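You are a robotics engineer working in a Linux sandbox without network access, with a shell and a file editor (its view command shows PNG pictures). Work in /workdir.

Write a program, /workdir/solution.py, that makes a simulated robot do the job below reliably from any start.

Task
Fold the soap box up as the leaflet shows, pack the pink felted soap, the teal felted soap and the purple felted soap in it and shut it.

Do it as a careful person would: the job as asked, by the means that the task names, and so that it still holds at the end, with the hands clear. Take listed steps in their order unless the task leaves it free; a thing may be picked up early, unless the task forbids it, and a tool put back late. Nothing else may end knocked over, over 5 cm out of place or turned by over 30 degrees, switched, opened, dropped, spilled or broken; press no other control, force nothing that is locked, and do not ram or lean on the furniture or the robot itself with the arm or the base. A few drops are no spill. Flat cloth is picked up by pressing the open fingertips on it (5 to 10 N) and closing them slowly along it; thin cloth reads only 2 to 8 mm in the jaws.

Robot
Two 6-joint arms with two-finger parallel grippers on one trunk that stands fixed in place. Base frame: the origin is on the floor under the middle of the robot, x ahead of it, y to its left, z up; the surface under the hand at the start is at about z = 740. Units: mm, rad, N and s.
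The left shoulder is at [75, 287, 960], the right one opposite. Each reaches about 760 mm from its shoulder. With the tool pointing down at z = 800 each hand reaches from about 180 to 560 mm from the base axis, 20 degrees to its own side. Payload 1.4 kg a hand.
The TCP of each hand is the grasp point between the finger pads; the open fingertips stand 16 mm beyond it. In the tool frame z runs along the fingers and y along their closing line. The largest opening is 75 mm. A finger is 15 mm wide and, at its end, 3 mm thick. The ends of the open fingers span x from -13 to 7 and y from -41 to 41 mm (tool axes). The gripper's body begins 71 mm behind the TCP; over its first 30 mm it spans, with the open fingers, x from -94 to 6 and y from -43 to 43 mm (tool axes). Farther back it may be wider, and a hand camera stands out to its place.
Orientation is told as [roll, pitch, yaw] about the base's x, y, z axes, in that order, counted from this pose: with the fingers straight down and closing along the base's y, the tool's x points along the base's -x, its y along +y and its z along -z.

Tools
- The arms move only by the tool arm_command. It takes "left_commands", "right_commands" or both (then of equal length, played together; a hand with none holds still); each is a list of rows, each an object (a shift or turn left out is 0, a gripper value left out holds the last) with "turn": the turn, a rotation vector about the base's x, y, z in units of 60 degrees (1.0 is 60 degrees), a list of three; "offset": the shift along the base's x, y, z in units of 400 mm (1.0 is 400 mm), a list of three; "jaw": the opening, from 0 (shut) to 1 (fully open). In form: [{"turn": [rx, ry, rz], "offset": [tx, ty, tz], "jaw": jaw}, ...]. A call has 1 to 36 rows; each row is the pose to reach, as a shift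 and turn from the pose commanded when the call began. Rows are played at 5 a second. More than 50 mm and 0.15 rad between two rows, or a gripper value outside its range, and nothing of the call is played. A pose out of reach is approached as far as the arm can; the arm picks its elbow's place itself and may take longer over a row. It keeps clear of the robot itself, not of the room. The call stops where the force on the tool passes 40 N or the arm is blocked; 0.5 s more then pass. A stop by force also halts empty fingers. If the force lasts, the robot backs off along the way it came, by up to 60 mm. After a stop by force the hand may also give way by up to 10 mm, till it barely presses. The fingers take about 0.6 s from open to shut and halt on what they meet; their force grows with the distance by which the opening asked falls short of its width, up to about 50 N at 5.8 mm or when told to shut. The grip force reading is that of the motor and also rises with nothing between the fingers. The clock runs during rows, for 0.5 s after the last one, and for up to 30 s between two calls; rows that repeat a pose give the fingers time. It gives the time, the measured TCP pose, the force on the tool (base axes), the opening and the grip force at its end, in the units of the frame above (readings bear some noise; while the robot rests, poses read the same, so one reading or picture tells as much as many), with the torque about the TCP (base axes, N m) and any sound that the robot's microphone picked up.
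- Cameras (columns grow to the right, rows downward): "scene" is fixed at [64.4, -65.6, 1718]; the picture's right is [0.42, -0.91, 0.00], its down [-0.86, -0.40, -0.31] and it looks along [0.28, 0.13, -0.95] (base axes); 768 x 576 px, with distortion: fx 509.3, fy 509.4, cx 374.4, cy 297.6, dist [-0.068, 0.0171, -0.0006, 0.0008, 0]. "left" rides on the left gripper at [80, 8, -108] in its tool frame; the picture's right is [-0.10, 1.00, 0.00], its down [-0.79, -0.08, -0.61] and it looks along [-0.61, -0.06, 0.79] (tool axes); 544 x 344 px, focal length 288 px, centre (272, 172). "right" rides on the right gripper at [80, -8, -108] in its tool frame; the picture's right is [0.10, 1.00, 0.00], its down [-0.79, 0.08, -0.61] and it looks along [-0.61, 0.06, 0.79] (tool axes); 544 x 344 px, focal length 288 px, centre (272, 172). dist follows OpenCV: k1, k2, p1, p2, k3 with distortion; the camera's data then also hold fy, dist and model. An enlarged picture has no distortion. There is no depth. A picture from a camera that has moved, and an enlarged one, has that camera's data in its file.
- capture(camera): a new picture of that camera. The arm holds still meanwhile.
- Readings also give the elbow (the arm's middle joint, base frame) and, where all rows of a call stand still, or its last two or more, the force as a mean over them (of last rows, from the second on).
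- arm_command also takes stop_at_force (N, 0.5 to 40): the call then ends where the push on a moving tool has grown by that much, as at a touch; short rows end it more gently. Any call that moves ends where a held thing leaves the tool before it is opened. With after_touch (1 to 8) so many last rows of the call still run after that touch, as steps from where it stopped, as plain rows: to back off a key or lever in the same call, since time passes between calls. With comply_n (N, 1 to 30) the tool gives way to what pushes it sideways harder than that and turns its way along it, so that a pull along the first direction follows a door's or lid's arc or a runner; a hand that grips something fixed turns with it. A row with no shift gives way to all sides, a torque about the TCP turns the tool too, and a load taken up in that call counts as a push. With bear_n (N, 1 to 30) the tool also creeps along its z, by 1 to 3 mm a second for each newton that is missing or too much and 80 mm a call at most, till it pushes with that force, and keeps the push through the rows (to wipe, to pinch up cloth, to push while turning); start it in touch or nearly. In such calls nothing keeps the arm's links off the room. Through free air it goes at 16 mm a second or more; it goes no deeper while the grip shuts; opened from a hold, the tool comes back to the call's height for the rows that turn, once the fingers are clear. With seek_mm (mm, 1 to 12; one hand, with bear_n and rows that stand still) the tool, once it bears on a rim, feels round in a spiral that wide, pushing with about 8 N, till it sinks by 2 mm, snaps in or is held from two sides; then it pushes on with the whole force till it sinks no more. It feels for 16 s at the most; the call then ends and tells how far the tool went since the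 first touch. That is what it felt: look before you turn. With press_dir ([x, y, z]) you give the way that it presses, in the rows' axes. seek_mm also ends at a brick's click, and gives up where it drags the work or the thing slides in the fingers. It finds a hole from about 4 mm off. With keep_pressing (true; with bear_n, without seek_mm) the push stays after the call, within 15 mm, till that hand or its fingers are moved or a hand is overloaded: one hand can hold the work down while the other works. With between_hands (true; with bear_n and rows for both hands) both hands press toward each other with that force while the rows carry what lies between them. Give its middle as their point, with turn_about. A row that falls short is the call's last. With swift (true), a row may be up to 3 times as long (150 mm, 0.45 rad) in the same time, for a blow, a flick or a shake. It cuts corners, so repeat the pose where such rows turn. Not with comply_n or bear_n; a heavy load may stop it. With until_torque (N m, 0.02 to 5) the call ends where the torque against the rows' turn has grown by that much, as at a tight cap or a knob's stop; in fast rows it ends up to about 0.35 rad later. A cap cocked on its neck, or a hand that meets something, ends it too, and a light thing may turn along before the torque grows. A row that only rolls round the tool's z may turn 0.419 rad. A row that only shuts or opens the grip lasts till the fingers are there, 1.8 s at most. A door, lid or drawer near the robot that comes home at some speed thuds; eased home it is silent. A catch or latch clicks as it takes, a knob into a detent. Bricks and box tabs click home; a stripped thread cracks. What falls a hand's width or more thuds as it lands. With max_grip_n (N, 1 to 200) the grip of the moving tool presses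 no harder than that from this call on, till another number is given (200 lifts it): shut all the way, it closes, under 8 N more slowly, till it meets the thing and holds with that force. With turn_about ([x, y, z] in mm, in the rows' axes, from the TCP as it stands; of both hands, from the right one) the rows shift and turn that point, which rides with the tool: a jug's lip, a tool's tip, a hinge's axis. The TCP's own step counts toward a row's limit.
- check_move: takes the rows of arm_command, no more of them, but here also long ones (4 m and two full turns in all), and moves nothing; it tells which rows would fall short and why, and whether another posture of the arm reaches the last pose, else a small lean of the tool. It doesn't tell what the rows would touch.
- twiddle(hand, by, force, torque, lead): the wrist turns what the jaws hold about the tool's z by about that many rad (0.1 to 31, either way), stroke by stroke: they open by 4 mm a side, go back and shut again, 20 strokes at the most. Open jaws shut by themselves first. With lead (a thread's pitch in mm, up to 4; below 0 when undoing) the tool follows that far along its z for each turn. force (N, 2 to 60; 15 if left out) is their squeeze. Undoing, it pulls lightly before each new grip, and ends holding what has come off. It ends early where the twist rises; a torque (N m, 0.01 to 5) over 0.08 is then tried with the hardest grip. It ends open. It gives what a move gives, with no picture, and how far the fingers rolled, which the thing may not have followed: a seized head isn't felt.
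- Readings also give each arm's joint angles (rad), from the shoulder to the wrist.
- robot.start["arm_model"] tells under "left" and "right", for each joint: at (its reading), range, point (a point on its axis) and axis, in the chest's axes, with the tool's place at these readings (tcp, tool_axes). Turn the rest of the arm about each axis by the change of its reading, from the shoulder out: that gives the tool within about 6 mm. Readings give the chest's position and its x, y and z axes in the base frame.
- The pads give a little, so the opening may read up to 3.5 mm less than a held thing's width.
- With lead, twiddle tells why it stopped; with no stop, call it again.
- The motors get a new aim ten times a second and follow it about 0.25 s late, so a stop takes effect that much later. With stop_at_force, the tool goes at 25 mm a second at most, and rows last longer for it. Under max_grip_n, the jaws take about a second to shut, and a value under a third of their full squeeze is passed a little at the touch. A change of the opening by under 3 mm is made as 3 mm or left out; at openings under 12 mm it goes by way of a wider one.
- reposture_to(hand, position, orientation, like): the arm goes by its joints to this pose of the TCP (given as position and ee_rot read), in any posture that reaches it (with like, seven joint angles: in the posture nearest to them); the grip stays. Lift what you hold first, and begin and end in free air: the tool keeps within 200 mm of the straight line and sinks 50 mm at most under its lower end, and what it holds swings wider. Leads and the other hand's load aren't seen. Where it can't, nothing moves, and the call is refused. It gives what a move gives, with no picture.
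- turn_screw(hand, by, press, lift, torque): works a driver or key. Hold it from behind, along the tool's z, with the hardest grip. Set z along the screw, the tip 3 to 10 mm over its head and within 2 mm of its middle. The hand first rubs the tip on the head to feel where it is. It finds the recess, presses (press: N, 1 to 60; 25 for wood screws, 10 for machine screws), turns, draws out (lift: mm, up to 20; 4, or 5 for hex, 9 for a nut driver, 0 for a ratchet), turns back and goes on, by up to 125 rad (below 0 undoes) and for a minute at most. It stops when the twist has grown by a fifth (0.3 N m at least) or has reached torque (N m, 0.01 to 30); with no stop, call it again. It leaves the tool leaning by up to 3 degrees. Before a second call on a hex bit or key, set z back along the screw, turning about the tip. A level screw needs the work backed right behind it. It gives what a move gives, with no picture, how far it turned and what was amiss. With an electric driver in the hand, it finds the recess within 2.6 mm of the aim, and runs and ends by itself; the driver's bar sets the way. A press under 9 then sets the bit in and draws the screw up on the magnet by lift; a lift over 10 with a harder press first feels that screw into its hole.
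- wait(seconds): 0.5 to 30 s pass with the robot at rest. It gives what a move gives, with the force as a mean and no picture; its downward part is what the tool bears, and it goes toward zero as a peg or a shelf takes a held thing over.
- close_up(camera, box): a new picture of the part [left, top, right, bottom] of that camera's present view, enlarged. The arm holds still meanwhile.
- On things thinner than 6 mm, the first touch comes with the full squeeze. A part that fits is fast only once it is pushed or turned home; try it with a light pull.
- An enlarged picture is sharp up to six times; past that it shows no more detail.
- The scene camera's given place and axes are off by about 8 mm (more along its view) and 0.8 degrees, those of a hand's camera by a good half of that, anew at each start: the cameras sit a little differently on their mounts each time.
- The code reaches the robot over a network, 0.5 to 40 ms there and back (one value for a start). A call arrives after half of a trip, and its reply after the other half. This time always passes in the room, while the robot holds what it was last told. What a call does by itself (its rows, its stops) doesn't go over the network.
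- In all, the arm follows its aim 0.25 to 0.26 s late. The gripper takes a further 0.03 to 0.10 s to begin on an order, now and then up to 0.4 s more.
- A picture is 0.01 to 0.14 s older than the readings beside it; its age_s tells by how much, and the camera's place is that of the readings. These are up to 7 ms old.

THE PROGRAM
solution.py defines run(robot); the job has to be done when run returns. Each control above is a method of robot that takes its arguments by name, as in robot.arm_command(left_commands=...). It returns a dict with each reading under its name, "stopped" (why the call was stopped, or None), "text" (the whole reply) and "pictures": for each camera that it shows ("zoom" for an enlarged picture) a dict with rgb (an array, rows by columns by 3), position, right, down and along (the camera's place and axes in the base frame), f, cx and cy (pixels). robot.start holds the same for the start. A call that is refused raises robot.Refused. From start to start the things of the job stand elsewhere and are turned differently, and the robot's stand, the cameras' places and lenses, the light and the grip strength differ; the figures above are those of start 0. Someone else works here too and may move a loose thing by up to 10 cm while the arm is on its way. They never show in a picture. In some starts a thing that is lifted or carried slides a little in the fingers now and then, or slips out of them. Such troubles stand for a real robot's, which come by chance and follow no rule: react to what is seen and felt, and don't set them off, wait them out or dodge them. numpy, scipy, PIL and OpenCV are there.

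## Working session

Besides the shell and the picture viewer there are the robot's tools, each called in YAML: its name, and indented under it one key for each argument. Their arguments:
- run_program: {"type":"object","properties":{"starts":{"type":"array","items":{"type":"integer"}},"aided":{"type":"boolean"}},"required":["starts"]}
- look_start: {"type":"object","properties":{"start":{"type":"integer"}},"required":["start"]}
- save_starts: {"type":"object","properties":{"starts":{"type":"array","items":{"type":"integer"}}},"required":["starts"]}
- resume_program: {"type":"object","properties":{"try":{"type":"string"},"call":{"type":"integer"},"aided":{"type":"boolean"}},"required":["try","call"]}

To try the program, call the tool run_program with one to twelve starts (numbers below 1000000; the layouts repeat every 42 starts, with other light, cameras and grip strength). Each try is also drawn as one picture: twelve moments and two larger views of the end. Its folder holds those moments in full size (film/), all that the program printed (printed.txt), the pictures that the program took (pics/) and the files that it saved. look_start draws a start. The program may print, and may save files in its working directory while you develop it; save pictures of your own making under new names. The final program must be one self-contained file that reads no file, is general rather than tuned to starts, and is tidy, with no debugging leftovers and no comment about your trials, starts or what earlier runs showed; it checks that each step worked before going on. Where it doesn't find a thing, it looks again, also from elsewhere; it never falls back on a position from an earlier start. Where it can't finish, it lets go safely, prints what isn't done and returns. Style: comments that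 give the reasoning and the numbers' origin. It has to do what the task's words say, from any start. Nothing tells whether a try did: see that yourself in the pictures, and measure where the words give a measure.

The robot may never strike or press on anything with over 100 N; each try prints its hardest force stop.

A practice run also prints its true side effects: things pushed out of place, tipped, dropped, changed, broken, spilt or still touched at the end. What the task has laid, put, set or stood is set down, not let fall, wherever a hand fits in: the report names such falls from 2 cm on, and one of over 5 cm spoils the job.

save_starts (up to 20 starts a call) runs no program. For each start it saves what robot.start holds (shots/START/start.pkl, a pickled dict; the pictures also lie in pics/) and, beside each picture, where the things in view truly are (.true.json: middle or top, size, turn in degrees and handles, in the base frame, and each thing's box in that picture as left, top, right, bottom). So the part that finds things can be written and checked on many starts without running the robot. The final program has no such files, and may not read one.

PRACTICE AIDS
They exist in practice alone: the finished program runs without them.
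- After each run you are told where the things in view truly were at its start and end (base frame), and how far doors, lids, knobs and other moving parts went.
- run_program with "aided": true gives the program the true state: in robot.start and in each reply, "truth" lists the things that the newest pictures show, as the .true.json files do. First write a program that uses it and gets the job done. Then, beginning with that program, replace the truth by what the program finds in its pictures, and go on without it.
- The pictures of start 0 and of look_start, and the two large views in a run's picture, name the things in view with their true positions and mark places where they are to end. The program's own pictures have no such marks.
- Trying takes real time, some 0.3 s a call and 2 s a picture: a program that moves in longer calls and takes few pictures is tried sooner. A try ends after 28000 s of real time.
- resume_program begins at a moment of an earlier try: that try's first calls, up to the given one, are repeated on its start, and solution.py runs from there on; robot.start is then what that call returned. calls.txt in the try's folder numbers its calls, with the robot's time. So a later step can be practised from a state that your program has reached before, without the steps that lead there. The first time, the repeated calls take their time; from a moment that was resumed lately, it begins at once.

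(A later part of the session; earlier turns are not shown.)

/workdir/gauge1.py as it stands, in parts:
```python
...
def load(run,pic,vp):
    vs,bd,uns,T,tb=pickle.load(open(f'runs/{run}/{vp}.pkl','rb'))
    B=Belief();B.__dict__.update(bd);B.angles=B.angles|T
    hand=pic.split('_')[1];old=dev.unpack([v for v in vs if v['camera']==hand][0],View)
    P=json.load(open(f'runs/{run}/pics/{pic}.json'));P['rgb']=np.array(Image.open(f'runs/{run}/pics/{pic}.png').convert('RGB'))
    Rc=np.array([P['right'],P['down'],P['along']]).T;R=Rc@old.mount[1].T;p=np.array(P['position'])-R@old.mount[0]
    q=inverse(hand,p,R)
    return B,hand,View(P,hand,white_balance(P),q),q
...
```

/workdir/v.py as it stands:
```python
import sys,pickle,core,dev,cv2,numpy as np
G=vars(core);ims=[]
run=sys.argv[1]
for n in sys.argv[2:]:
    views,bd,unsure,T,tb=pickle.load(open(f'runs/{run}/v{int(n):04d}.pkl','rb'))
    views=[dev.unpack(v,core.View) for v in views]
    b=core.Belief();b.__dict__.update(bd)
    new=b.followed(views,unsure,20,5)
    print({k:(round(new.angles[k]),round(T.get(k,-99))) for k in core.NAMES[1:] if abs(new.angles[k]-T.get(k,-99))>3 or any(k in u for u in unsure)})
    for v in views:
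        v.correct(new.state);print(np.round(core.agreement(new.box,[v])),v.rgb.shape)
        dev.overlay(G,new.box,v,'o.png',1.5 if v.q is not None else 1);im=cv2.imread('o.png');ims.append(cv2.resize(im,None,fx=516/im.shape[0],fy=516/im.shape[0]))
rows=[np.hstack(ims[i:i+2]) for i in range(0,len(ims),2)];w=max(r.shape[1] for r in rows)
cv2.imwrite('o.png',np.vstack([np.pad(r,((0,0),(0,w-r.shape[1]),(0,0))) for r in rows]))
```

```bash
cd /workdir && cat src/b_see.py
```

```text
# ---------------------------------------------------------------- seeing the card

def edge_samples(step=3.0):
    """Points along the panels' borders: panel, place, outward normal and, on a crease, its name."""
    rows = []
    for name in NAMES:
        corners = np.array(PANELS[name][3], float)
        for a, b in zip(corners, np.roll(corners, -1, 0)):
            length = np.linalg.norm(b - a)
            along = (b - a) / length
            normal = vec(along[1], -along[0])
            for s in np.arange(2, length - 1.9, step):
                x = a + along * s
                met = [n for n in NAMES if inside(PANELS[n][3], (x + normal * 0.4)[None])[0]]
                crease = 0 if not met else NAMES.index(name if PANELS[name][0] == met[0] else met[0])
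                rows.append([NAMES.index(name), *x, *normal, crease])
    rows = np.array(rows)
    return rows[:, 0].astype(int), rows[:, 1:3], rows[:, 3:5], rows[:, 5].astype(int)


EDGE_PANEL, EDGE_AT, EDGE_OUT, EDGE_CREASE = edge_samples()
MOVES_WITH = {n: np.array([n in lineage(m) for m in NAMES]) for n in NAMES[1:]}


# The unknowns: the box's x, y and yaw; each arm's errors, and every camera's shift and turn on its mount.
ERRORS = {"left": slice(3, 21), "right": slice(21, 39), "scene": slice(39, 45)}
UNKNOWNS = 45


def white_balance(views):
    """Gains that give the bench the green that it has in neutral light: under any cast, it is the least red."""
    rgb = np.vstack([gaussian_filter(view.raw[:280] if view.q is not None else view.raw, (1.5, 1.5, 0)).reshape(-1, 3)
                     for view in views]) + 1
    rgb = rgb[rgb[:, 1] > 0.4 * np.percentile(rgb[:, 1], 85)]
    red = np.log(rgb[:, 0] / rgb[:, 1])
    return vec(92, 113, 100) / np.median(rgb[red < np.percentile(red, 8) + 0.1], 0)


class View:
    """A picture and its camera: "scene", or a hand's with the joint readings q. The bench begins at x = `edge`."""

    def __init__(self, picture, camera, gains, edge, q=None, flex=0):
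        self.camera, self.q = camera, None if q is None else q + flex
        self.raw, self.edge, self.arms = np.asarray(picture["rgb"], np.float32), edge, None
        self.covered = np.zeros(self.raw.shape[:2], np.uint8)
        self.focal = vec(picture["f"], picture.get("fy", picture["f"]))
        self.centre = vec(picture["cx"], picture["cy"])
        self.dist = picture.get("dist")
        u, _, vt = np.linalg.svd(np.array([picture["right"], picture["down"], picture["along"]], float).T)
        self.p, self.R = vec(*picture["position"]), u @ vt
        p, R = (np.zeros(3), np.eye(3)) if q is None else forward(camera, q, NO_ERRORS)
        self.mount = R.T @ (self.p - p), R.T @ self.R
        self.balance(gains)

    def balance(self, gains):
        rgb = (self.raw * gains).astype(np.float32)
        # Where red is burnt out but blue is far from it, red is at least as strong as on card.
        burnt = (self.raw[..., 0] > 250) & (self.raw[..., 2] < 225)
        rgb[burnt, 0] = np.maximum(rgb[burnt, 0], 1.18 * rgb[burnt, 1])
        self.rgb = gaussian_filter(rgb, (0.7, 0.7, 0))
        # Red less green is above zero on card and below on the table, in light and in shade.
        self.tan = self.rgb[..., 0] - self.rgb[..., 1]
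        self.light = self.rgb[..., 0] + self.rgb[..., 1] + 8

    def correct(self, state, jitter=np.zeros(6)):
        """Puts the camera where the known errors have it; returns how it moves with each of them."""
        errors = state[ERRORS[self.camera]]
        p, R = (np.zeros(3), np.eye(3)) if self.q is None else forward(self.camera, self.q, errors)
        self.p = p + R @ (self.mount[0] + errors[-6:-3]) + jitter[:3]
        self.R = rot(jitter[3:]) @ R @ rot(errors[-3:]) @ self.mount[1]
        on_mount = np.kron(np.eye(2), R)
        return on_mount if self.q is None else np.c_[error_effects(self.camera, self.q, self.p, errors), on_mount]

    def project(self, x):
        c = (x - self.p) @ self.R
        n = c[..., :2] / np.maximum(c[..., 2:], 10)
        if self.dist is not None:
            k1, k2, p1, p2, k3 = self.dist
            a, b = n[..., 0], n[..., 1]
            r = np.minimum(a * a + b * b, 1.5)
            gain = 1 + k1 * r + k2 * r * r + k3 * r ** 3
            n = np.stack([a * gain + 2 * p1 * a * b + p2 * (r + 2 * a * a),
                          b * gain + p1 * (r + 2 * b * b) + 2 * p2 * a * b], -1)
        return self.centre + self.focal * n

    def sample(self, image, px):
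        return map_coordinates(image, [px[..., 1], px[..., 0]], float, order=1, cval=np.nan)

    def cover(self, spheres):
        """Marks what the arms hide."""
        self.covered[:], self.arms = 0, spheres
        # The gripper's body fills the foot of a hand's picture.
        self.covered[280:] = self.q is not None
        depths = (spheres[:, :3] - self.p) @ self.R[:, 2]
        for px, radius, depth in zip(self.project(spheres[:, :3]), spheres[:, 3], depths):
            if depth > radius + 35 and abs(px).max() < 3000:
                cv2.circle(self.covered, (int(px[0]), int(px[1])), int(self.focal[0] * radius / depth), 1, -1)

    def shows(self, px):
        return self.sample(self.covered, px) < 0.5


def edge_places(box):
    """For each point of the panels' borders: its place, its outward normal and its panel's normal."""
    R, t = (np.array(part)[EDGE_PANEL] for part in zip(*box.placed().values()))
    face = R[:, :, 2]
    return np.einsum("nij,nj->ni", R[:, :, :2], EDGE_AT) + face * CARD / 2 + t, np.einsum("nij,nj->ni", R[:, :, :2], EDGE_OUT), face


def visible_edges(box, view, only=None):
    """The card's contour in a view: panel, place, pixel, outward normal and whether card lies behind."""
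    placed, eye = box.placed(), view.p
    x, out, face = edge_places(box)
    # A crease only makes a contour once it is well folded.
    fold = vec(90, *(box.angles[n] for n in NAMES[1:]))[EDGE_CREASE]
    keep = (fold > 40) & (True if only is None else only[EDGE_PANEL])
    panel, x, out, face = EDGE_PANEL[keep], x[keep], out[keep], face[keep]
    # Of the two corners of a cut, the contour is the one that stands out as seen from the camera.
    facing = np.sign(((eye - x) * face).sum(1))
    open_cut = ((eye - x) * out).sum(1) > 0
    x = x + face * (facing * np.where(open_cut, -0.6, 1) * CARD / 2)[:, None]
    px = view.project(x)
    along = np.cross(face, out)
    tangent = view.project(x + along) - px
    normal = tangent[:, ::-1] * [1, -1] / (np.linalg.norm(tangent, axis=1)[:, None] + 1e-9)
    outward = ((view.project(x + out) - px) * normal).sum(1)
    normal *= np.sign(outward)[:, None]
    # Follow a ray 3.6 mm outside the contour, across any slit: card before it hides it, card behind it backs it.
    aside = np.cross(along, x - eye)
    aside *= (np.sign((aside * out).sum(1)) / np.linalg.norm(aside, axis=1))[:, None]
    ray = x + aside * 3.6 - eye
    reach = np.linalg.norm(ray, axis=1)
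    hidden, backed = np.zeros((2, len(x)), bool)
    for i, name in enumerate(NAMES):
        Rn, tn = placed[name]
        e, d = (eye - tn) @ Rn, ray @ Rn
        s = (CARD / 2 - e[2]) / (d[:, 2] + 1e-9)
        hit = e[:2] + d[:, :2] * s[:, None]
        met = inside(PANELS[name][3], hit) & (s > 0) & (panel != i)
        hidden |= met & ((s - 1) * reach < 4)
        backed |= met
    # Before the floor, the card cannot be told by its colour. Within 30 mm of the bench's edge, the picture decides.
    behind = eye[0] + ray[:, 0] * (TABLE - eye[2]) / np.minimum(ray[:, 2], -1)
    green = view.sample(view.tan, px + 6 * normal) < -0.025 * view.sample(view.light, px + 6 * normal)
    hidden |= ~backed & (behind < view.edge + 30 * ~green)
    h, w = view.tan.shape
    ok = ~hidden & (px > 3).all(1) & (px < [w - 4, h - 4]).all(1) & ((x - eye) @ view.R[:, 2] > 40) & view.shows(px)
    return panel[ok], x[ok], px[ok], normal[ok], backed[ok]


def edge_strength(view, px, normal, backed, reach):
    """How much like the card's contour the picture is, in half pixels along each normal (0 to 1)."""
    offsets = np.arange(-reach - 2, reach + 2.01, 0.5)
    line = px[:, None] + normal[:, None] * offsets[:, None]
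    tan, light = view.sample(view.tan, line), view.sample(view.light, line)
    hue = tan / light
    own, other = hue[:, :-8], hue[:, 8:]
    on_table = (tan[:, 2:-6] - tan[:, 6:-2]) / light[:, :-8] / 0.10 * (own > 0.03) * (other < -0.025)
    on_card = abs(np.log(light[:, 2:-6] / light[:, 6:-2])) / 0.25 * (own > 0.04) * (other > 0.04)
    return offsets[4:-4], np.nan_to_num(np.where(backed[:, None], on_card, on_table))


def match_edges(box, view, reach, only=None):
    """Contour points and how far outward (px) the picture has them."""
    panel, x, px, normal, backed = visible_edges(box, view, only)
    offsets, strength = edge_strength(view, px, normal, backed, reach)
    rows = np.arange(len(px))
    k = (strength * (1 - 0.4 * abs(offsets) / reach))[:, 1:-1].argmax(1) + 1
    a, b, c = strength[rows, k - 1], strength[rows, k], strength[rows, k + 1]
    shift = offsets[k] + 0.5 * np.clip((a - c) / (2 * np.minimum(a - 2 * b + c, -1e-6)), -1, 1)
    ok = b > 0.3
    return panel[ok], x[ok], px[ok], normal[ok], shift[ok], backed[ok]


def borne_out(box, views, only=None, reach=1.5):
    """For each contour point that should show: its pixel, how well the picture bears it out, and if card lies behind."""
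    for view in views:
        _, _, px, normal, backed = visible_edges(box, view, only)
        yield px, np.minimum(edge_strength(view, px, normal, backed, reach)[1].max(1) / 0.6, 1), backed


def agreement(box, views, only=None):
    """Number of contour points that the pictures bear out, and of those that should show."""
    _, found, backed = map(np.concatenate, zip(*borne_out(box, views, only)))
    weight = np.where(backed, 0.6, 1)
    return found @ weight, weight.sum()


def proof(found, backed):
    """A contour against other card is weaker proof: creases and shadows look the same."""
    return np.where(backed, 0.4 * (found - 0.3), found - 0.45)


def misplaced(box, views, only):
    """Number of points of these panels that would lie where a picture shows bare table."""
    x = card_points(box, itertools.compress(NAMES, only))
    count = 0
    for view in views:
        px = view.project(x[(x - view.p) @ view.R[:, 2] > 40])
        near = px[view.shows(px), None] + vec([0, 0], [3, 0], [-3, 0], [0, 3], [0, -3])
        count += (view.sample(view.tan, near) < -0.025 * view.sample(view.light, near)).all(1).sum()
    return count


def finger_tips(views):
    """Pixels of the two open fingertips: the tops of the shapes that rise into the picture and are dark in all views."""
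    light = np.max([view.rgb[..., 1] / np.percentile(view.rgb[100:200, 220:330, 1], 70) for view in views], 0)
    tips = []
    for left, right in ((150, 255), (290, 395)):
        dark = cv2.morphologyEx((light[95:215, left:right] < 0.62).astype(np.uint8), cv2.MORPH_OPEN, np.ones((3, 3)))
        count, labels = cv2.connectedComponents(dark)
        if not dark[-1].any():
            return None
        rows, columns = np.nonzero(labels == np.bincount(labels[-1], dark[-1], count).argmax())
        column = columns[rows <= rows.min() + 2].mean() + left
        # The end is where the brightness is half way from the finger's to the background's.
        down = np.arange(rows.min() - 4, rows.min() + 4.01, 0.1) + 95
        profile = map_coordinates(light, [down, down * 0 + column], order=1)
        tips.append([column, down[np.argmax(profile < (profile[0] + profile[-1]) / 2)]])
    return np.array(tips) if 140 < np.linalg.norm(np.subtract(*tips)) < 178 else None


class Belief:
    """A Kalman filter of the unknowns, and the creases' angles."""

    def __init__(self):
        arm = np.r_[np.radians([0.8, 1.4, 2, 3.5, 2, 2.5]), 4, 4, 4, np.radians([0.5, 0.8, 0.1]),
                    4.5, 3.5, 4.5, np.radians([0.5] * 3)]
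        spread = np.diag(np.r_[10, 10, 0.05, arm, arm, [9] * 3, np.radians([0.9] * 3)])
        # Ahead of its shoulder a hand reads nearly right: the shoulder's shift makes up for the other errors.
        for hand in HANDS:
            q, part = np.radians([0, 30, 90, 60, 90, 0]), spread[ERRORS[hand]]
            part[6:9] = 2 * part[6:9] - error_effects(hand, q, forward(hand, q, NO_ERRORS)[0], NO_ERRORS)[:3] @ part[:12]
        self.state, self.cov = np.zeros(UNKNOWNS), spread @ spread.T
        self.angles = dict.fromkeys(NAMES[1:], 0.0)

    @property
    def box(self):
        return Box(self.state[:2], np.degrees(self.state[2]), self.angles)

    def put(self, box):
        self.state[:3], self.angles = [*box.xy, np.radians(box.yaw)], dict(box.angles)

    def copy(self):
        other = Belief()
        other.state, other.cov, other.angles = self.state.copy(), self.cov.copy(), dict(self.angles)
        return other

    def loosen(self, mm, deg):
        """The box may have moved by about this much."""
        self.cov[:3, :3] += np.diag(vec(mm, mm, np.radians(deg)) ** 2)

    def arm_errors(self, hand):
        return self.state[ERRORS[hand]][:12]

    def learn_mount(self, view, tips):
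        """The fingertips' pixels tell how the camera really sits on the hand."""
        part = np.arange(UNKNOWNS)[ERRORS[view.camera]][12:]

        def pixels(state):
            view.correct(state)
            p, R = forward(view.camera, view.q, state[ERRORS[view.camera]])
            return view.project(vec([6, -39, 15.3], [6, 39, 15.3]) @ R.T + p).ravel()

        J = np.zeros((4, UNKNOWNS))
        start = self.state.copy()
        for _ in range(3):
            now = pixels(self.state)
            for i in part:
                J[:, i] = (pixels(self.state + np.eye(UNKNOWNS)[i] * 1e-3) - now) / 1e-3
            gain = self.cov @ J.T @ np.linalg.inv(J @ self.cov @ J.T + np.eye(4) * 0.5 ** 2)
            self.state = start + gain @ (tips.ravel() - now + J @ (self.state - start))
        self.cov -= gain @ J @ self.cov

    def learn_height(self, hand, effects, error):
        """A fingertip is higher by `error` than the arm's model has it; a touch tells that to a millimetre."""
        first = ERRORS[hand].start
        H = np.zeros(UNKNOWNS)
        H[first:first + 12] = effects
        # What the model leaves out is put down to the shoulder's height.
        self.cov[first + 8, first + 8] += 2.0 ** 2
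        gain = self.cov @ H / (H @ self.cov @ H + 1)
        self.state = self.state + gain * error
        self.cov -= np.outer(gain, H @ self.cov)

    def fitted(self, views, folds=None, reaches=(10, 6, 4, 3, 3), jitter=1.0, only=None, guess=0):
        """The belief after fitting the card's contour in the views.

        `folds` tells for some creases by how many degrees they may be off. Each view may be off by
        a further `jitter` mm and 0.15 degrees as many times: the play that joint offsets leave.
        """
        folds = folds or {}
        first = UNKNOWNS + len(folds)
        size = first + 6 * len(views)
        prior = np.zeros((size, size))
        prior[:UNKNOWNS, :UNKNOWNS] = np.linalg.inv(self.cov)
        play = np.tile(np.repeat([jitter, np.radians(0.15) * jitter], 3), len(views))
        prior[UNKNOWNS:, UNKNOWNS:] = np.diag(np.r_[np.radians(list(folds.values())), play] ** -2)
        change, new = np.zeros(size), self.copy()
        change[:UNKNOWNS] = guess
        new.state += guess
        for reach in reaches:
            box = new.box
            placed = box.placed()
            J, shifts, trust = [], [], []
            for i, view in enumerate(views):
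                own = slice(first + 6 * i, first + 6 * i + 6)
                moves = view.correct(new.state, change[own])
                panel, x, px, normal, shift, backed = match_edges(box, view, reach, only)
                g = np.stack([((view.project(x + e) - px) * normal).sum(1) for e in (EX, EY, EZ)], 1)
                rows = np.zeros((len(x), size))
                rows[:, :2], rows[:, 2] = g[:, :2], np.cross(x - placed["base"][1], g)[:, 2]
                for j, name in enumerate(folds):
                    R, t = placed[name]
                    pivot, axis = R @ [*PANELS[name][1], CARD / 2] + t, R @ [*PANELS[name][2], 0]
                    rows[:, UNKNOWNS + j] = np.cross(x - pivot, g) @ axis * MOVES_WITH[name][panel]
                rows[:, own] = -np.c_[g, np.cross(x - view.p, g)]
                rows[:, ERRORS[view.camera]] = rows[:, own] @ moves
                J.append(rows)
                shifts.append(shift)
                # Neighbouring points err together: each counts as good to 1.5 px, card on card to 3 px.
                trust.append(np.where(backed, 3.0, 1.5) ** -2)
            J, shifts, trust = np.vstack(J), np.concatenate(shifts), np.concatenate(trust)
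            step = np.zeros(size)
            for scale in np.geomspace(reach, max(reach / 6, 1), 8):
                weight = trust / (1 + ((shifts - J @ step) / scale) ** 2) ** 2
                information = J.T @ (J * weight[:, None]) + prior
                step = np.linalg.solve(information, J.T @ (weight * shifts) - prior @ change)
            change += step
            new.state = self.state + change[:UNKNOWNS]
            for name, angle in zip(folds, change[UNKNOWNS:first]):
                new.angles[name] = self.angles[name] + np.degrees(angle)
        for i, view in enumerate(views):
            view.correct(new.state, change[first + 6 * i:first + 6 * i + 6])
        new.cov = np.linalg.inv(information)[:UNKNOWNS, :UNKNOWNS]
        return new

    def calibrated(self, view):
        """The belief after a hand's look at the flat blank, and the share of the contour that bears it out.

        At first such a picture may be 40 px off, so the fit starts from the best of many draws of the arm's errors.
        """
        grid = vec(*itertools.product(range(-170, 171, 9), range(-225, 371, 9), [CARD]))
        card = np.any([inside(PANELS[name][3], grid) for name in NAMES], 0)
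        x, part = self.box.world(grid), ERRORS[view.camera]
        cardness = np.clip(view.tan / view.light / 0.03, -1, 1)

        def overlap(guess):
            view.correct(self.state + guess)
            px = view.project(x)
            seen = view.shows(px) & (x[:, 0] > view.edge)
            return (view.sample(cardness, px[seen]) * np.where(card[seen], 1, -1)).sum() / (seen.sum() + 20)

        guesses = np.zeros((500, UNKNOWNS))
        guesses[1:, part] = np.random.default_rng(0).multivariate_normal(np.zeros(18), 2 * self.cov[part, part], 499)
        fits = []
        for guess in sorted(guesses, key=overlap)[-4:]:
            new = self.fitted([view], reaches=(14, 10, 6, 4, 3, 3), guess=guess)
            found, total = agreement(new.box, [view])
            fits.append((found / (total + 10), new))
        return max(fits, key=lambda fit: fit[0])[::-1]

    def shifted_to_fit(self, views, only, mm, deg):
        """The belief with the box at the best of a grid of places, judged by the panels `only`."""
        steps = [np.linspace(-k, k, n) for k, n in ((mm, 25), (mm, 25), (np.radians(deg), 11))]
        grid = np.array(list(itertools.product(*steps)))
        score, box = -2 * ((grid / grid.max(0)) ** 2).sum(1), self.box
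        for view in views:
            view.correct(self.state)
            _, x, px, normal, backed = visible_edges(box, view, only)
            if len(x):
                g = np.stack([((view.project(x + e) - px) * normal).sum(1) for e in (EX, EY, EZ)], 1)
                shift = grid @ np.c_[g[:, :2], np.cross(x - box.world([0, 0, 0]), g)[:, 2]].T
                reach = int(min(abs(shift).max(), 70)) + 1
                strength = maximum_filter1d(np.minimum(edge_strength(view, px, normal, backed, reach)[1], 0.6), 9)
                k = np.clip(np.rint(2 * (shift + reach)).astype(int), 0, 4 * reach)
                score += strength[np.arange(len(x)), k] @ np.where(backed, 0.4, 1)
        new = self.copy()
        new.state[:3] += grid[score.argmax()]
        return new

    def realigned(self, scene, view, only):
        """In a new posture a hand may be 20 mm off. If its view then fits badly, the arm's errors are sought anew."""
        def share(belief):
            found, total = agreement(belief.box, [view], only)
            return (found + 5) / (total + 10)

        usual = share(self.fitted([scene, view], reaches=(6, 4, 3), only=only))
        if usual > 0.6:
            return self
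        new, part = self.fitted([scene], reaches=(6, 4, 3), only=only), ERRORS[view.camera]
        new.loosen(2, 0.5)
        new.cov[part, part] += Belief().cov[part, part] / 4
        guess = np.zeros(UNKNOWNS)
        guess[part][6:8] = new.state[:2] - new.shifted_to_fit([view], only, 24, 0.1).state[:2]
        new = new.fitted([scene, view], reaches=(10, 6, 4, 3), only=only, guess=guess)
        return new if share(new) > max(usual + 0.2, 0.6) else self

    def best_angles(self, views, names, candidates):
        """Of the candidates for a crease and those that hang on it, the angles that the views bear out best."""
        moving, others = MOVES_WITH[names[0]], []
        for view in views:
            view.correct(self.state)
            others.append(view.project(edge_places(self.box)[0][~moving[EDGE_PANEL] & (EDGE_CREASE == 0)]))

        def merit(angles):
            box = self.box.changed(angles)
            score = -0.5 * misplaced(box, views, moving)
            for (px, found, backed), other in zip(borne_out(box, views, moving, 2.0), others):
                # A contour that falls on another panel's edge proves nothing.
                score += np.minimum(proof(found, backed), cdist(px, other).min(1) > 3.5).sum()
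            return score

        return max((dict(zip(names, np.atleast_1d(row))) for row in candidates), key=merit)

    def followed(self, views, unsure, mm=20, deg=5):
        """The belief after the box has moved a little and the creases in `unsure` have changed.

        Its keys are tuples of creases, its values the angles that they may have now.
        """
        changed = [name for names in unsure for name in names]
        still = ~np.any([MOVES_WITH[name] for name in changed] + [np.zeros(len(NAMES), bool)], 0)
        new = self.shifted_to_fit(views, still, mm, deg)
        new.loosen(mm / 3, deg / 3)
        for view in views[1:]:
            # What the arm's model leaves out changes with its posture, by about a millimetre.
            new.cov[ERRORS[view.camera], ERRORS[view.camera]][6:9, 6:9] += np.eye(3)
            new = new.realigned(views[0], view, still)

        def refined(belief):
            return belief.fitted(views, dict.fromkeys(changed, 4), reaches=(6, 4, 3, 3))

        def merit(belief):
            box = refined(belief).box
            return sum(proof(*seen).sum() for _, *seen in borne_out(box, views)) - 0.5 * misplaced(box, views, ~still)

        if not unsure:
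            return refined(new)
        rough, sought = new.fitted(views, reaches=(6, 4, 3), only=still), new.copy()
        for names, candidates in list(unsure.items()) * min(len(unsure), 2):
            rough.angles |= rough.best_angles(views, names, candidates)
        sought.state[:3], sought.angles = rough.state[:3], rough.angles
        # With a whole wall or the lid left out, the box's place may be some millimetres off and mislead the search.
        return refined(max(sought, new, key=merit) if max(map(len, unsure)) > 1 else sought)
```

```bash
cd /workdir && python3 v.py 101_start2 642 660 681
```

```text
{'near wing': (25, 26)}
[607. 779.] (576, 768, 3)
[165. 173.] (344, 544, 3)
{'back': (4, 8), 'near wing': (65, 65)}
[190. 779.] (576, 768, 3)
[ 70. 170.] (344, 544, 3)
{'back': (4, 7), 'near wing': (53, 52)}
[377. 719.] (576, 768, 3)
[163. 190.] (344, 544, 3)
```

View /workdir/o.png

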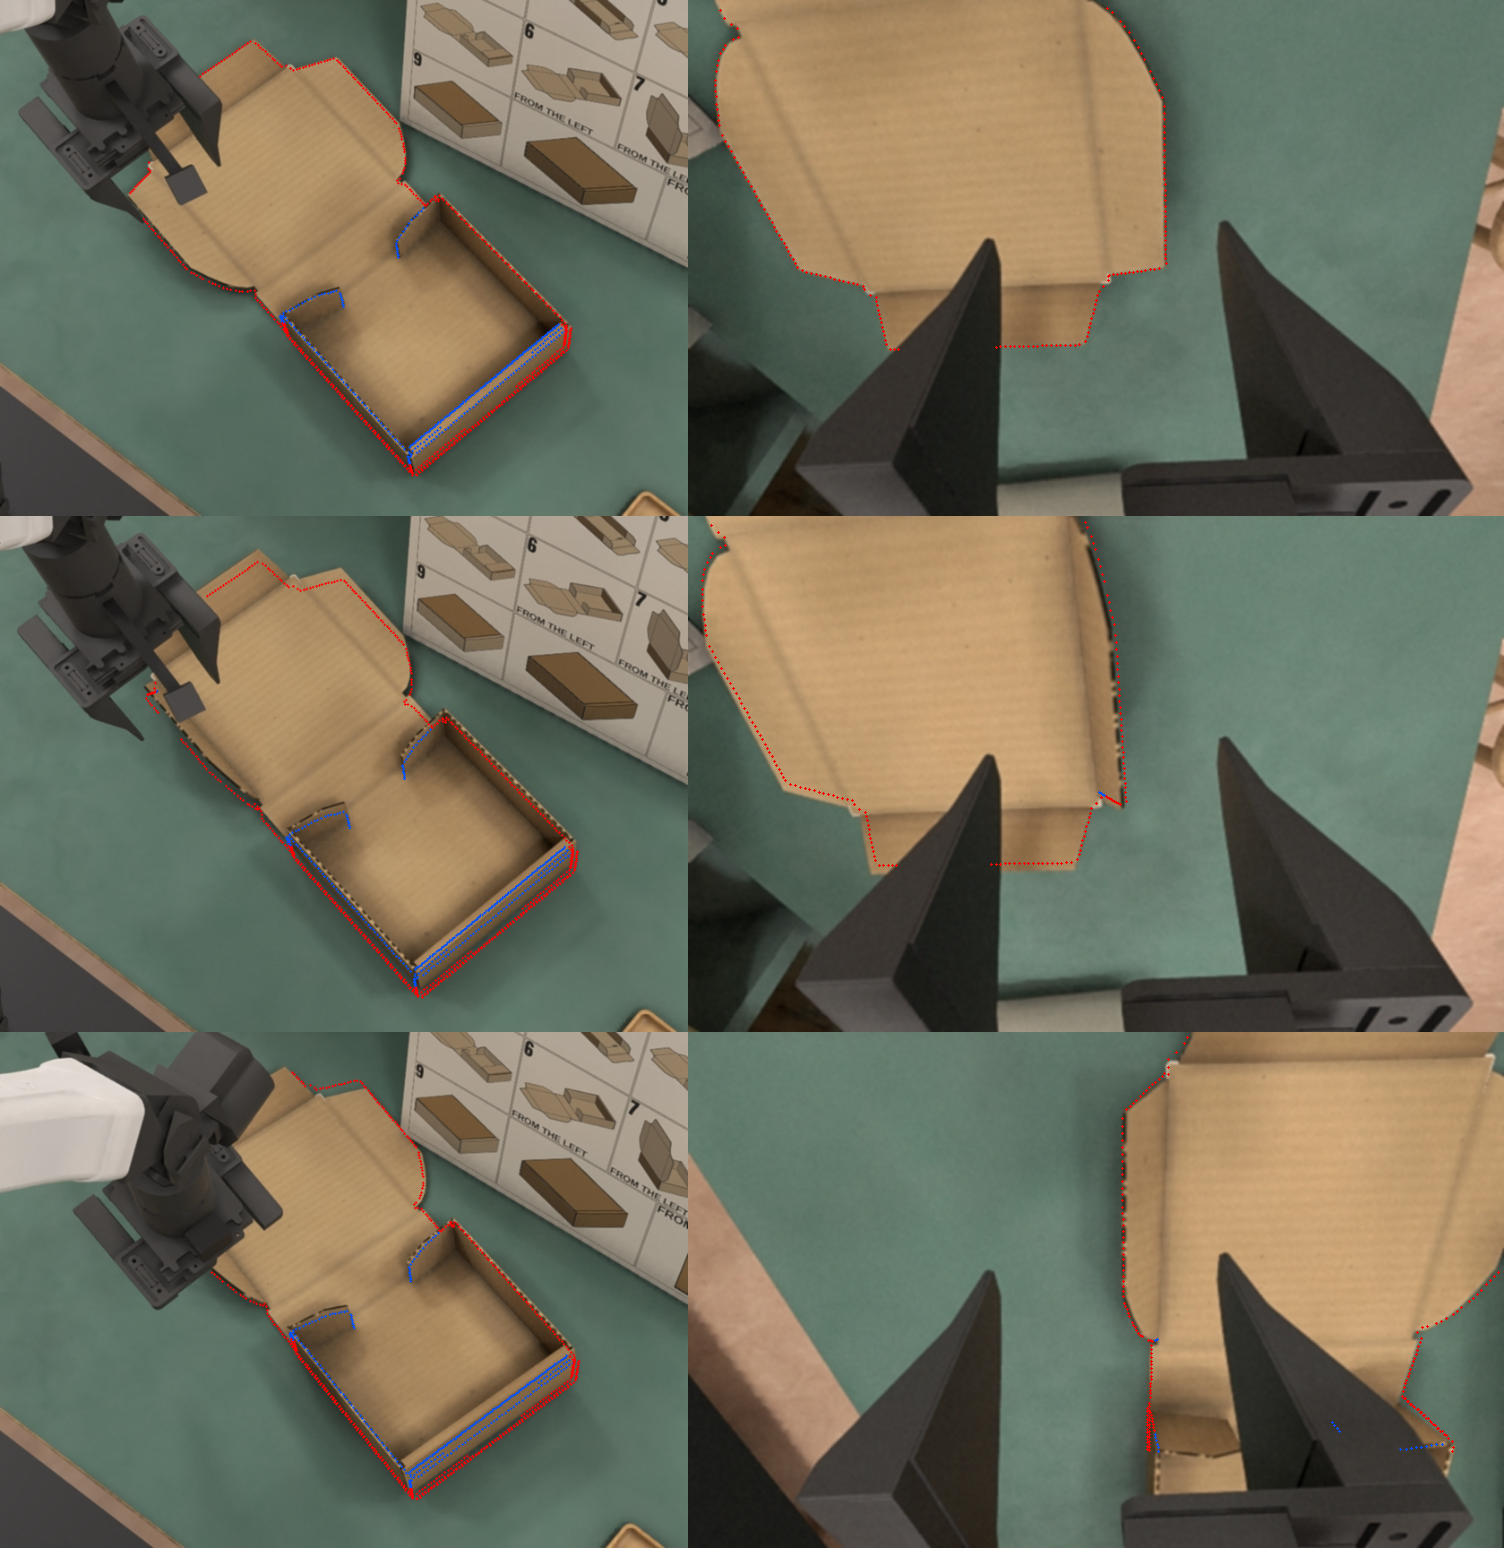

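```bash
cd /workdir && for d in runs/101_* runs/100_* ; do echo -n "$d: "; awk '/STEP 7/{p=1} /STEP 10/{p=0} p' $d/log.txt | grep -oE "seen.* [01]\.[0-9][0-9] \|| back=[-0-9]+|tilt [0-9]+\)" | sed -E 's/seen.* ([01]\.[0-9][0-9]) \|/\1/' | tr '\n' ' '; echo; done; sed -n 140,260p src/a_geom.py
```

```text
runs/101_start0: 0.89 0.89 0.89 0.89  back=89 0.87  back=6 0.88 0.88 0.88  back=7 0.87 0.85 0.84 0.87 0.85 0.82 tilt 8) 0.84 0.86 0.77 0.87  back=9 0.87 0.86 0.88 0.89 0.88 0.85 0.86 0.85 tilt 9) 0.84 
runs/101_start15: 0.96 0.95 0.96  back=89 0.94  back=5 0.93 0.93 0.93  back=7 0.91 tilt 7) 0.93 0.86 0.87 0.88 0.96 0.94 0.94 0.90 0.93 tilt 7) 0.87 
runs/101_start17: 0.94 0.95 0.94  back=88 0.94  back=6 0.94 0.94 0.93  back=8 0.94 0.93 0.92 0.85 0.87 tilt 8) 0.87 0.86 0.85 0.83 0.83 0.83 0.84 0.86 tilt 7) 0.87 
runs/101_start2: 0.87 0.88 0.87  back=88 0.88  back=5 0.89 0.88 0.88  back=8 0.85 tilt 8) 0.74 tilt 6) 0.62 tilt 6) 0.69 tilt 6) 0.23 0.23 0.24 0.24 0.24 0.24 0.24 0.24 0.23 
runs/101_start24: 0.84 0.83 0.83  back=88 0.82  back=5 0.82 0.81 0.67 tilt 5) 0.66 tilt 5) 0.64 tilt 5) tilt 6) 0.69 tilt 6) tilt 6) 0.71 tilt 6) 0.60 tilt 6) 0.49 tilt 6) 0.60 tilt 6) 0.60 tilt 6) 0.49 tilt 6) 0.60 tilt 6) 0.60 tilt 6) 0.52 tilt 6) 0.80  back=8 0.73 0.74 0.78 0.78 0.80  back=6 0.82 0.79 0.76 tilt 7) 0.77  back=8 
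runs/101_start25: 0.81 0.81 0.81 0.81 0.81  back=89 0.81  back=5 0.81 0.81 0.81  back=7 0.79 0.84 0.78 0.78 0.74 0.84 0.82 0.82 tilt 7) 0.83 0.80 0.82 0.80 0.81 0.84 tilt 7) 0.85 tilt 7) 0.81 
runs/101_start3: 0.94 0.92 0.92 0.93  back=89 0.93  back=5 0.94 0.94 0.94  back=7 tilt 7) 0.94 0.93 0.93 0.94 0.94 0.95 0.89 0.94 0.92 0.92 0.94 0.91 0.94 0.93 0.93 0.92 0.92 0.91 tilt 7) 0.91 
runs/101_start33: 0.95 0.95  back=87 0.94  back=5 0.95 0.95 0.97 0.95  back=7 0.92 0.90 0.92 tilt 6) 0.93 0.90 0.92 0.94 0.92 0.91 0.94 0.94 0.93 0.92 0.94 0.95 tilt 6) 0.92 
runs/101_start5: 0.88 0.88 0.88 0.88  back=89 0.88  back=5 0.87 0.87 0.87  back=6 0.87 0.86 tilt 6) 0.88 0.84 0.87 0.86 0.85 0.85 tilt 7) 0.85 
runs/101_start6: 0.88 0.88 0.88  back=89 0.88  back=5 0.86 0.86 0.85  back=7 0.86 0.86 tilt 7) 0.87 0.83 0.82 0.83 0.83 0.84 tilt 8) 0.82 
runs/101_start7: 0.88 0.88 0.88 0.88  back=89 0.88  back=5 0.85 0.86 0.87  back=7 0.84 tilt 7) 0.85 0.89 0.89 0.88 tilt 7) 0.89 
runs/101_start8: 0.88 0.88 0.88 0.88  back=90 0.87  back=6 0.86 0.88 0.88 0.87  back=8 0.87 tilt 8) 0.88 0.87 0.87 0.88 0.88 0.89  back=7 tilt 7) 0.89 
runs/100_start0: 
runs/100_start10: 0.92 0.91  back=88 0.90  back=4 0.95 0.94 0.94 0.94  back=6 tilt 6) 0.95 0.73 0.74 0.76 0.76 tilt 5) 0.81 
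runs/100_start12: 0.89 0.88 0.89 0.89  back=87 0.89  back=4 0.88 0.88 0.87  back=6 0.87 0.88 0.87 tilt 6) 0.89 0.87 0.87 0.87 0.88 0.87 0.88 0.88 0.84 0.90 0.90 0.90 tilt 6) 0.88 0.88 tilt 7) 0.63 
runs/100_start17: 
runs/100_start24: 0.79 0.80 0.79  back=88 0.77  back=5 0.79 0.78 0.79 tilt 6) 0.80  back=6 0.79 0.84 0.86 0.82 0.84 0.83 0.82 0.82 0.84 0.85 0.84 tilt 6) 0.83 
runs/100_start25: 
runs/100_start33: 
runs/100_start34: 0.89 0.89 0.89  back=86 0.92  back=6 0.92 0.92 0.89  back=8 0.88 tilt 8) 0.92 0.92 0.91 0.93 0.89 0.86 0.92 0.87 0.89 0.93 0.90 0.94 0.86 0.88 tilt 8) 0.88 
runs/100_start4: 0.89 0.89  back=89 0.88  back=4 0.87 0.88 0.89 0.86  back=6 tilt 6) 0.88 0.88 0.60 0.88 0.84 tilt 7) 0.81 tilt 7) 0.79 0.85 0.55 0.84 tilt 7) 0.61 
runs/100_start41: 0.93 0.94 0.93  back=90 0.91  back=5 0.91 0.93 0.88  back=7 tilt 7) 0.88 0.88 0.89 0.91 0.93 tilt 6)  back=6 0.92 
runs/100_start7: 0.88 0.88 0.88  back=88 0.88  back=6 0.88 0.88 0.88 0.87 0.85 0.86  back=8 0.85 0.86 0.86 tilt 8) 0.89 0.89 0.89 0.89 0.89 tilt 7) 0.89 
runs/100_start8: 
    axes = np.array([s * L[0][1][:, 2], L[1][1][:, 1], L[2][1][:, 1], L[3][1][:, 1],
                     -s * L[4][1][:, 0], -s * L[4][1][:, 2]])
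    pivots = np.array([L[i][0] for i in (0, 1, 2, 3, 4, 4)])
    return np.c_[np.cross(axes, point - pivots), axes].T


def error_effects(hand, q, point, errors):
    """Motion of a point that rides with the tool, for each of the arm's errors."""
    stand = np.eye(6)
    stand[:3, 3:] = np.cross(np.eye(3), point - shoulder(hand)).T
    return np.c_[jacobian(hand, q, point, errors), stand]


# ---------------------------------------------------------------- the blank
# Box frame: origin under the middle of the base, u (x) to the far side wall, v (y) to the lid.
# The outline was measured in enlarged pictures of the flat blank.

CARD = 2.7
HALF = 86.5
WALL = 47.0


def mirrored(outline):
    return [(-u, v) for u, v in outline[::-1]]


def symmetric(half):
    return half + mirrored(half)


# name: parent, a point on the crease, the crease's axis (folding up is positive), outline
PANELS = {
    "base": (None, None, None, symmetric([(HALF, -HALF), (HALF, HALF)])),
    "front": ("base", (0, -HALF), (-1, 0), symmetric([(88, -133.5), (88, -HALF)])),
    "top": ("front", (0, -133.5), (-1, 0), symmetric([(84, -140.5), (84, -133.5)])),
    "inner": ("top", (0, -140.5), (-1, 0),
              symmetric([(31, -185), (32, -188), (63, -188), (64, -185), (80.6, -185), (83.8, -140.5)])),
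    "back": ("base", (0, HALF), (1, 0), symmetric([(86, HALF), (86, 133.5)])),
    "lid": ("back", (0, 133.5), (1, 0), symmetric([(82, 133.5), (82, 295.5), (76.5, 297)])),
    "flap": ("lid", (0, 297), (1, 0), symmetric([(76.5, 297), (65.5, 334)])),
}
for _name, _s in (("far", 1), ("near", -1)):
    _own = (lambda outline: outline) if _s > 0 else mirrored
    PANELS[_name] = ("base", (HALF * _s, 0), (0, -_s),
                     _own([(HALF, -83.2), (133.4, -83.2), (133.4, 83.2), (HALF, 83.2)]))
    PANELS[_name + " front ear"] = (_name, (0, -83.2), (-1, 0), _own(
        [(89.3, -83.2), (89.3, -142.9), (121.4, -142.9), (131.4, -122.5), (131.4, -83.2)]))
    PANELS[_name + " back ear"] = (_name, (0, 83.2), (1, 0), _own(
        [(89.3, 83.2), (131.4, 83.2), (131.4, 117.5), (121, 137.1), (89.3, 137.1)]))
    PANELS[_name + " wing"] = ("lid", (82 * _s, 0), (0, -_s), _own(
        [(82, 138.4), (90.5, 140.4), (99, 146.3), (106.2, 154.6), (112.9, 166), (120.7, 182),
         (120.7, 273.3), (82, 288.5)]))
NAMES = list(PANELS)


def lineage(name):
    """The creases between the base and a panel."""
    return [] if name == "base" else lineage(PANELS[name][0]) + [name]


def inside(outline, x):
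    """Which of the points x lie in the polygon."""
    a = np.asarray(outline, float)
    b = np.roll(a, -1, 0)
    u, v = x[:, :1], x[:, 1:2]
    rise = np.where(b[:, 1] == a[:, 1], 1e-9, b[:, 1] - a[:, 1])
    crossed = ((a[:, 1] > v) != (b[:, 1] > v)) & (u < a[:, 0] + (v - a[:, 1]) * (b[:, 0] - a[:, 0]) / rise)
    return crossed.sum(1) % 2 == 1


class Box:
    """Where the blank lies and how far each crease is folded (degrees)."""

    def __init__(self, xy, yaw, angles=None):
        self.xy, self.yaw = vec(*xy), float(yaw)
        self.angles = dict.fromkeys(NAMES[1:], 0.0) | (angles or {})

    def changed(self, angles=None):
        return Box(self.xy, self.yaw, self.angles | (angles or {}))

    @property
    def R(self):
        return turn(EZ, self.yaw)

    def world(self, x):
        return np.asarray(x, float) @ self.R.T + [*self.xy, TABLE]

    def local(self, x):
        return (np.asarray(x, float) - [*self.xy, TABLE]) @ self.R

    def placed(self):
        """For each panel, the turn and shift that take its flat coordinates into the base frame."""
        out = {"base": (self.R, vec(*self.xy, TABLE))}
        for name in NAMES[1:]:
            parent, point, axis, _ = PANELS[name]
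            R, pivot = turn([*axis, 0], self.angles[name]), vec(*point, CARD / 2)
            Rp, tp = out[parent]
            out[name] = Rp @ R, Rp @ (pivot - R @ pivot) + tp
        return out

    def point(self, name, u, v):
        """Box coordinates of the point of a panel that lay at u, v in the flat blank."""
        R, t = self.placed()[name]
        return self.local(R @ [u, v, CARD / 2] + t)


def panel_grid(name):
    corners = np.array(PANELS[name][3], float)
    axes = [np.linspace(lo + 0.5, hi - 0.5, int((hi - lo) / 14) + 2) for lo, hi in zip(corners.min(0), corners.max(0))]
    grid = np.array(list(itertools.product(*axes)))
    grid = np.vstack([grid[inside(corners, grid)], corners])
    return np.c_[grid, np.full(len(grid), CARD / 2)]


PANEL_GRIDS = {name: panel_grid(name) for name in NAMES}


def card_points(box, names=NAMES):
    placed = box.placed()
    return np.vstack([PANEL_GRIDS[n] @ placed[n][0].T + placed[n][1] for n in names])
```

```bash
cd /workdir && cat > t.py <<'E'
import pickle,glob,sys,numpy as np,core
np.set_printoptions(precision=1,suppress=True,linewidth=200)
for run in sys.argv[1:]:
    fs=sorted(glob.glob(f'runs/{run}/v*.pkl'))
    print(run)
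    for f in fs[1::6] if run!='101_start2' else fs[1:36:6]+fs[36:46]:
        v,bd,u,T,tb=pickle.load(open(f,'rb'))
        s=bd['state'];c=np.sqrt(np.diag(bd['cov']))
        print(' ',f[-8:-4],s[39:42],np.degrees(s[42:45])*10,'sd',c[39:42],np.degrees(c[42:45])*10,'L',s[9:12],'R',s[27:30])
E
python3 t.py 101_start2 101_start24 101_start7
```

```text
101_start2
  0037 [ 0.9 -0.  -1.6] [ 2.  -6.5 -0.7] sd [4.2 4.1 1.9] [1.9 1.8 5.1] L [-2.1  3.8  1.1] R [-3.7  3.5 -4.9]
  0131 [ 0.9 -1.3 -2.4] [ 2.6 -6.3 -1.5] sd [4.  3.8 0.9] [0.8 0.8 4.9] L [-3.2  5.  -0.1] R [-3.7  3.7 -4.9]
  0233 [ 1.1 -0.3 -1.9] [ 2.2 -6.  -2.5] sd [4.  3.7 0.7] [0.6 0.6 4.7] L [-3.1  2.5  0.4] R [-3.8  3.7 -5.3]
  0320 [ 1.4 -0.7 -1.9] [ 2.2 -5.9 -2.8] sd [3.4 3.5 0.6] [0.5 0.5 4.2] L [-4.   1.4 -0.4] R [-5.4  4.1 -1.2]
  0408 [ 1.3 -0.8 -2.3] [ 2.4 -6.  -2.5] sd [3.3 3.5 0.5] [0.4 0.5 4.1] L [-3.5  0.3  3.4] R [-6.   4.7  0.2]
  0558 [ 1.3 -0.5 -2.2] [ 2.5 -5.7 -2.6] sd [3.2 3.4 0.5] [0.4 0.4 3.9] L [-3.8  3.   1.3] R [-8.9  4.5  0.1]
  0642 [ 1.1 -0.6 -2.6] [ 2.6 -5.9 -2.6] sd [3.2 3.4 0.4] [0.4 0.4 3.9] L [-4.2 -1.7  1.6] R [-8.9  4.6 -0.9]
  0660 [ 1.1 -0.6 -2.7] [ 2.7 -5.9 -2.5] sd [3.2 3.4 0.4] [0.3 0.4 3.9] L [-4.  -2.1  1.8] R [-8.9  4.6 -0.9]
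  0663 [ 1.2 -0.5 -2.7] [ 2.5 -5.8 -2.7] sd [3.2 3.4 0.4] [0.3 0.4 3.9] L [-4.8 -5.5 -1.7] R [-8.9  4.6 -0.9]
  0681 [ 1.2 -0.5 -2.8] [ 2.5 -5.7 -2.6] sd [3.2 3.4 0.4] [0.3 0.4 3.9] L [-5.2 -5.3  2.2] R [-8.9  4.7 -0.9]
  0683 [ 1.2 -0.5 -2.8] [ 2.5 -5.7 -2.7] sd [3.2 3.4 0.4] [0.3 0.4 3.9] L [-4.8 -4.5  3. ] R [-8.9  4.7 -0.8]
  0687 [ 1.2 -0.5 -2.8] [ 2.5 -5.7 -2.7] sd [3.2 3.4 0.4] [0.3 0.4 3.9] L [-4.8 -4.4  3. ] R [-8.9  4.7 -0.9]
  0703 [ 1.1 -0.4 -2.8] [ 2.5 -5.7 -2.8] sd [3.2 3.4 0.4] [0.3 0.4 3.9] L [-3.3 -3.   2.5] R [-8.9  4.7 -0.8]
  0704 [ 1.1 -0.4 -2.8] [ 2.5 -5.7 -2.8] sd [3.2 3.4 0.4] [0.3 0.4 3.9] L [-3.3 -3.   2.5] R [-8.9  4.7 -0.8]
  0706 [ 1.1 -0.4 -2.8] [ 2.5 -5.7 -2.8] sd [3.2 3.4 0.4] [0.3 0.4 3.9] L [-3.3 -3.   2.5] R [-8.9  4.7 -0.8]
  0707 [ 1.1 -0.4 -2.8] [ 2.5 -5.7 -2.8] sd [3.2 3.4 0.4] [0.3 0.4 3.9] L [-3.3 -3.   2.5] R [-8.9  4.7 -0.8]
101_start24
  0037 [-4.8  2.8 -6.8] [ 1.7 -0.9 -1.8] sd [3.7 4.7 1.5] [1.9 1.8 4.9] L [-5.5 -2.6 -7.1] R [-11.8  -2.6  -2.3]
  0137 [-5.8  3.  -7.4] [ 1.7 -1.3 -1.3] sd [3.4 4.3 0.7] [0.8 0.8 4.6] L [-2.5 -2.6 -6.2] R [-11.8  -1.9  -2. ]
  0196 [-5.   3.  -6.8] [ 2.2 -0.2 -1.7] sd [3.3 4.2 0.5] [0.6 0.6 4.5] L [-2.1 -3.7 -4.5] R [-12.1  -1.9  -2. ]
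  0290 [-4.9  3.  -6.7] [ 2.2 -0.1 -1.4] sd [3.3 4.2 0.5] [0.5 0.5 4.4] L [-2.7 -3.6  1.1] R [-12.1  -1.8  -1.9]
  0377 [-3.9  2.3 -6.6] [ 2.2 -0.  -0.3] sd [3.1 4.  0.4] [0.5 0.4 4. ] L [-2.7 -3.7  0.1] R [-12.3  -0.7  -0.7]
  0461 [-3.8  2.1 -6.6] [2.2 0.  0.4] sd [3.  4.  0.4] [0.4 0.4 3.9] L [-2.2 -4.   3.9] R [-12.3  -0.1  -0.9]
  0624 [-3.1  1.2 -6.6] [2.3 0.1 2.1] sd [3.  3.9 0.4] [0.4 0.4 3.7] L [-1.8 -3.2  1.3] R [-13.8   0.9  -0. ]
  0737 [-3.1  1.2 -6.9] [2.6 0.1 1.5] sd [2.9 3.9 0.3] [0.4 0.3 3.6] L [-2.8 -5.   1.5] R [-14.1   1.7  -1. ]
  0819 [-3.1  1.2 -7.3] [2.7 0.2 1.1] sd [2.9 3.9 0.3] [0.3 0.3 3.6] L [ -8.3 -23.1  -7.3] R [-14.4   2.   -1. ]
  0839 [-3.2  1.1 -7.4] [2.8 0.1 1.1] sd [2.9 3.9 0.3] [0.3 0.3 3.6] L [ -8.3 -23.1  -7.3] R [-14.4   2.   -1. ]
  0935 [-3.2  0.9 -7.7] [3.  0.3 0.9] sd [2.9 3.9 0.3] [0.3 0.3 3.6] L [ -1.  -14.1  10.8] R [-14.5   2.1  -1. ]
  1002 [-3.2  0.8 -8. ] [3.1 0.4 0.8] sd [2.9 3.9 0.3] [0.3 0.3 3.6] L [-2.5 -4.8  4.4] R [-14.7   2.2  -1. ]
  1089 [-3.3  0.8 -8.2] [3.  0.3 0.7] sd [2.9 3.9 0.3] [0.3 0.3 3.6] L [-3.4 -6.5  7.3] R [-14.7   2.3  -1.1]
  1323 [-3.5  0.7 -8.2] [2.9 0.1 0.8] sd [2.9 3.9 0.3] [0.3 0.3 3.6] L [-2.9 -7.9  6.9] R [-14.1   0.6   0.3]
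101_start7
  0037 [-4.3  5.8 -6.3] [ 1.5 -3.6  1.3] sd [4.8 5.5 3.2] [2.7 2.1 5.4] L [-4.2 -4.5 -0.6] R [-17.3   3.5  21.4]
  0114 [-3.3  6.3 -6. ] [ 1.1 -2.8  1.9] sd [4.3 4.  1.4] [1.2 0.8 5. ] L [ -2.3  -2.6 -11.4] R [-17.7   3.8  21.8]
  0200 [-2.8  5.8 -5.4] [ 0.9 -2.2  3.5] sd [4.3 3.9 1.2] [0.9 0.7 4.8] L [-5.2 -2.7  1. ] R [-17.6   3.   21.7]
  0283 [-2.4  5.5 -5.2] [ 0.9 -1.9  4. ] sd [4.3 3.8 1.1] [0.9 0.7 4.8] L [-6.1 -1.7  3. ] R [-17.6   2.7  21.6]
  0323 [-0.5  4.5 -5.2] [ 1.  -1.3  5.6] sd [3.8 3.5 0.9] [0.7 0.6 4.4] L [-5.8 -2.1  3. ] R [-17.2   4.2  24.3]
  0402 [ 0.6  4.2 -4.9] [ 0.8 -1.2  6.7] sd [3.6 3.3 0.7] [0.6 0.5 4.2] L [-7.  -5.4  1.9] R [-16.5   4.7  19. ]
  0481 [ 0.7  4.4 -5. ] [ 0.8 -1.2  6.6] sd [3.5 3.3 0.6] [0.5 0.5 4.1] L [-6.  -4.4  3.3] R [-16.5   5.   19. ]
  0622 [ 0.8  4.1 -5.2] [ 0.9 -1.1  6.4] sd [3.5 3.3 0.6] [0.4 0.4 4. ] L [-6.2 -3.8  2.7] R [-18.6   4.7  16.9]
  0721 [ 0.3  3.5 -6.1] [ 1.3 -1.4  6.3] sd [3.5 3.2 0.5] [0.4 0.4 4. ] L [-5.3 -7.6  2.1] R [-18.9   4.5  14.4]
  0805 [ 0.2  3.1 -6.7] [ 1.2 -1.4  6.2] sd [3.5 3.2 0.4] [0.4 0.4 4. ] L [ -6.8 -11.3   1.9] R [-18.9   4.4  14.5]
  0928 [-0.   2.7 -7.3] [ 1.3 -1.5  6.6] sd [3.4 3.2 0.4] [0.3 0.4 3.9] L [ -8.6 -12.9   0.9] R [-19.4   1.1  10.5]
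```

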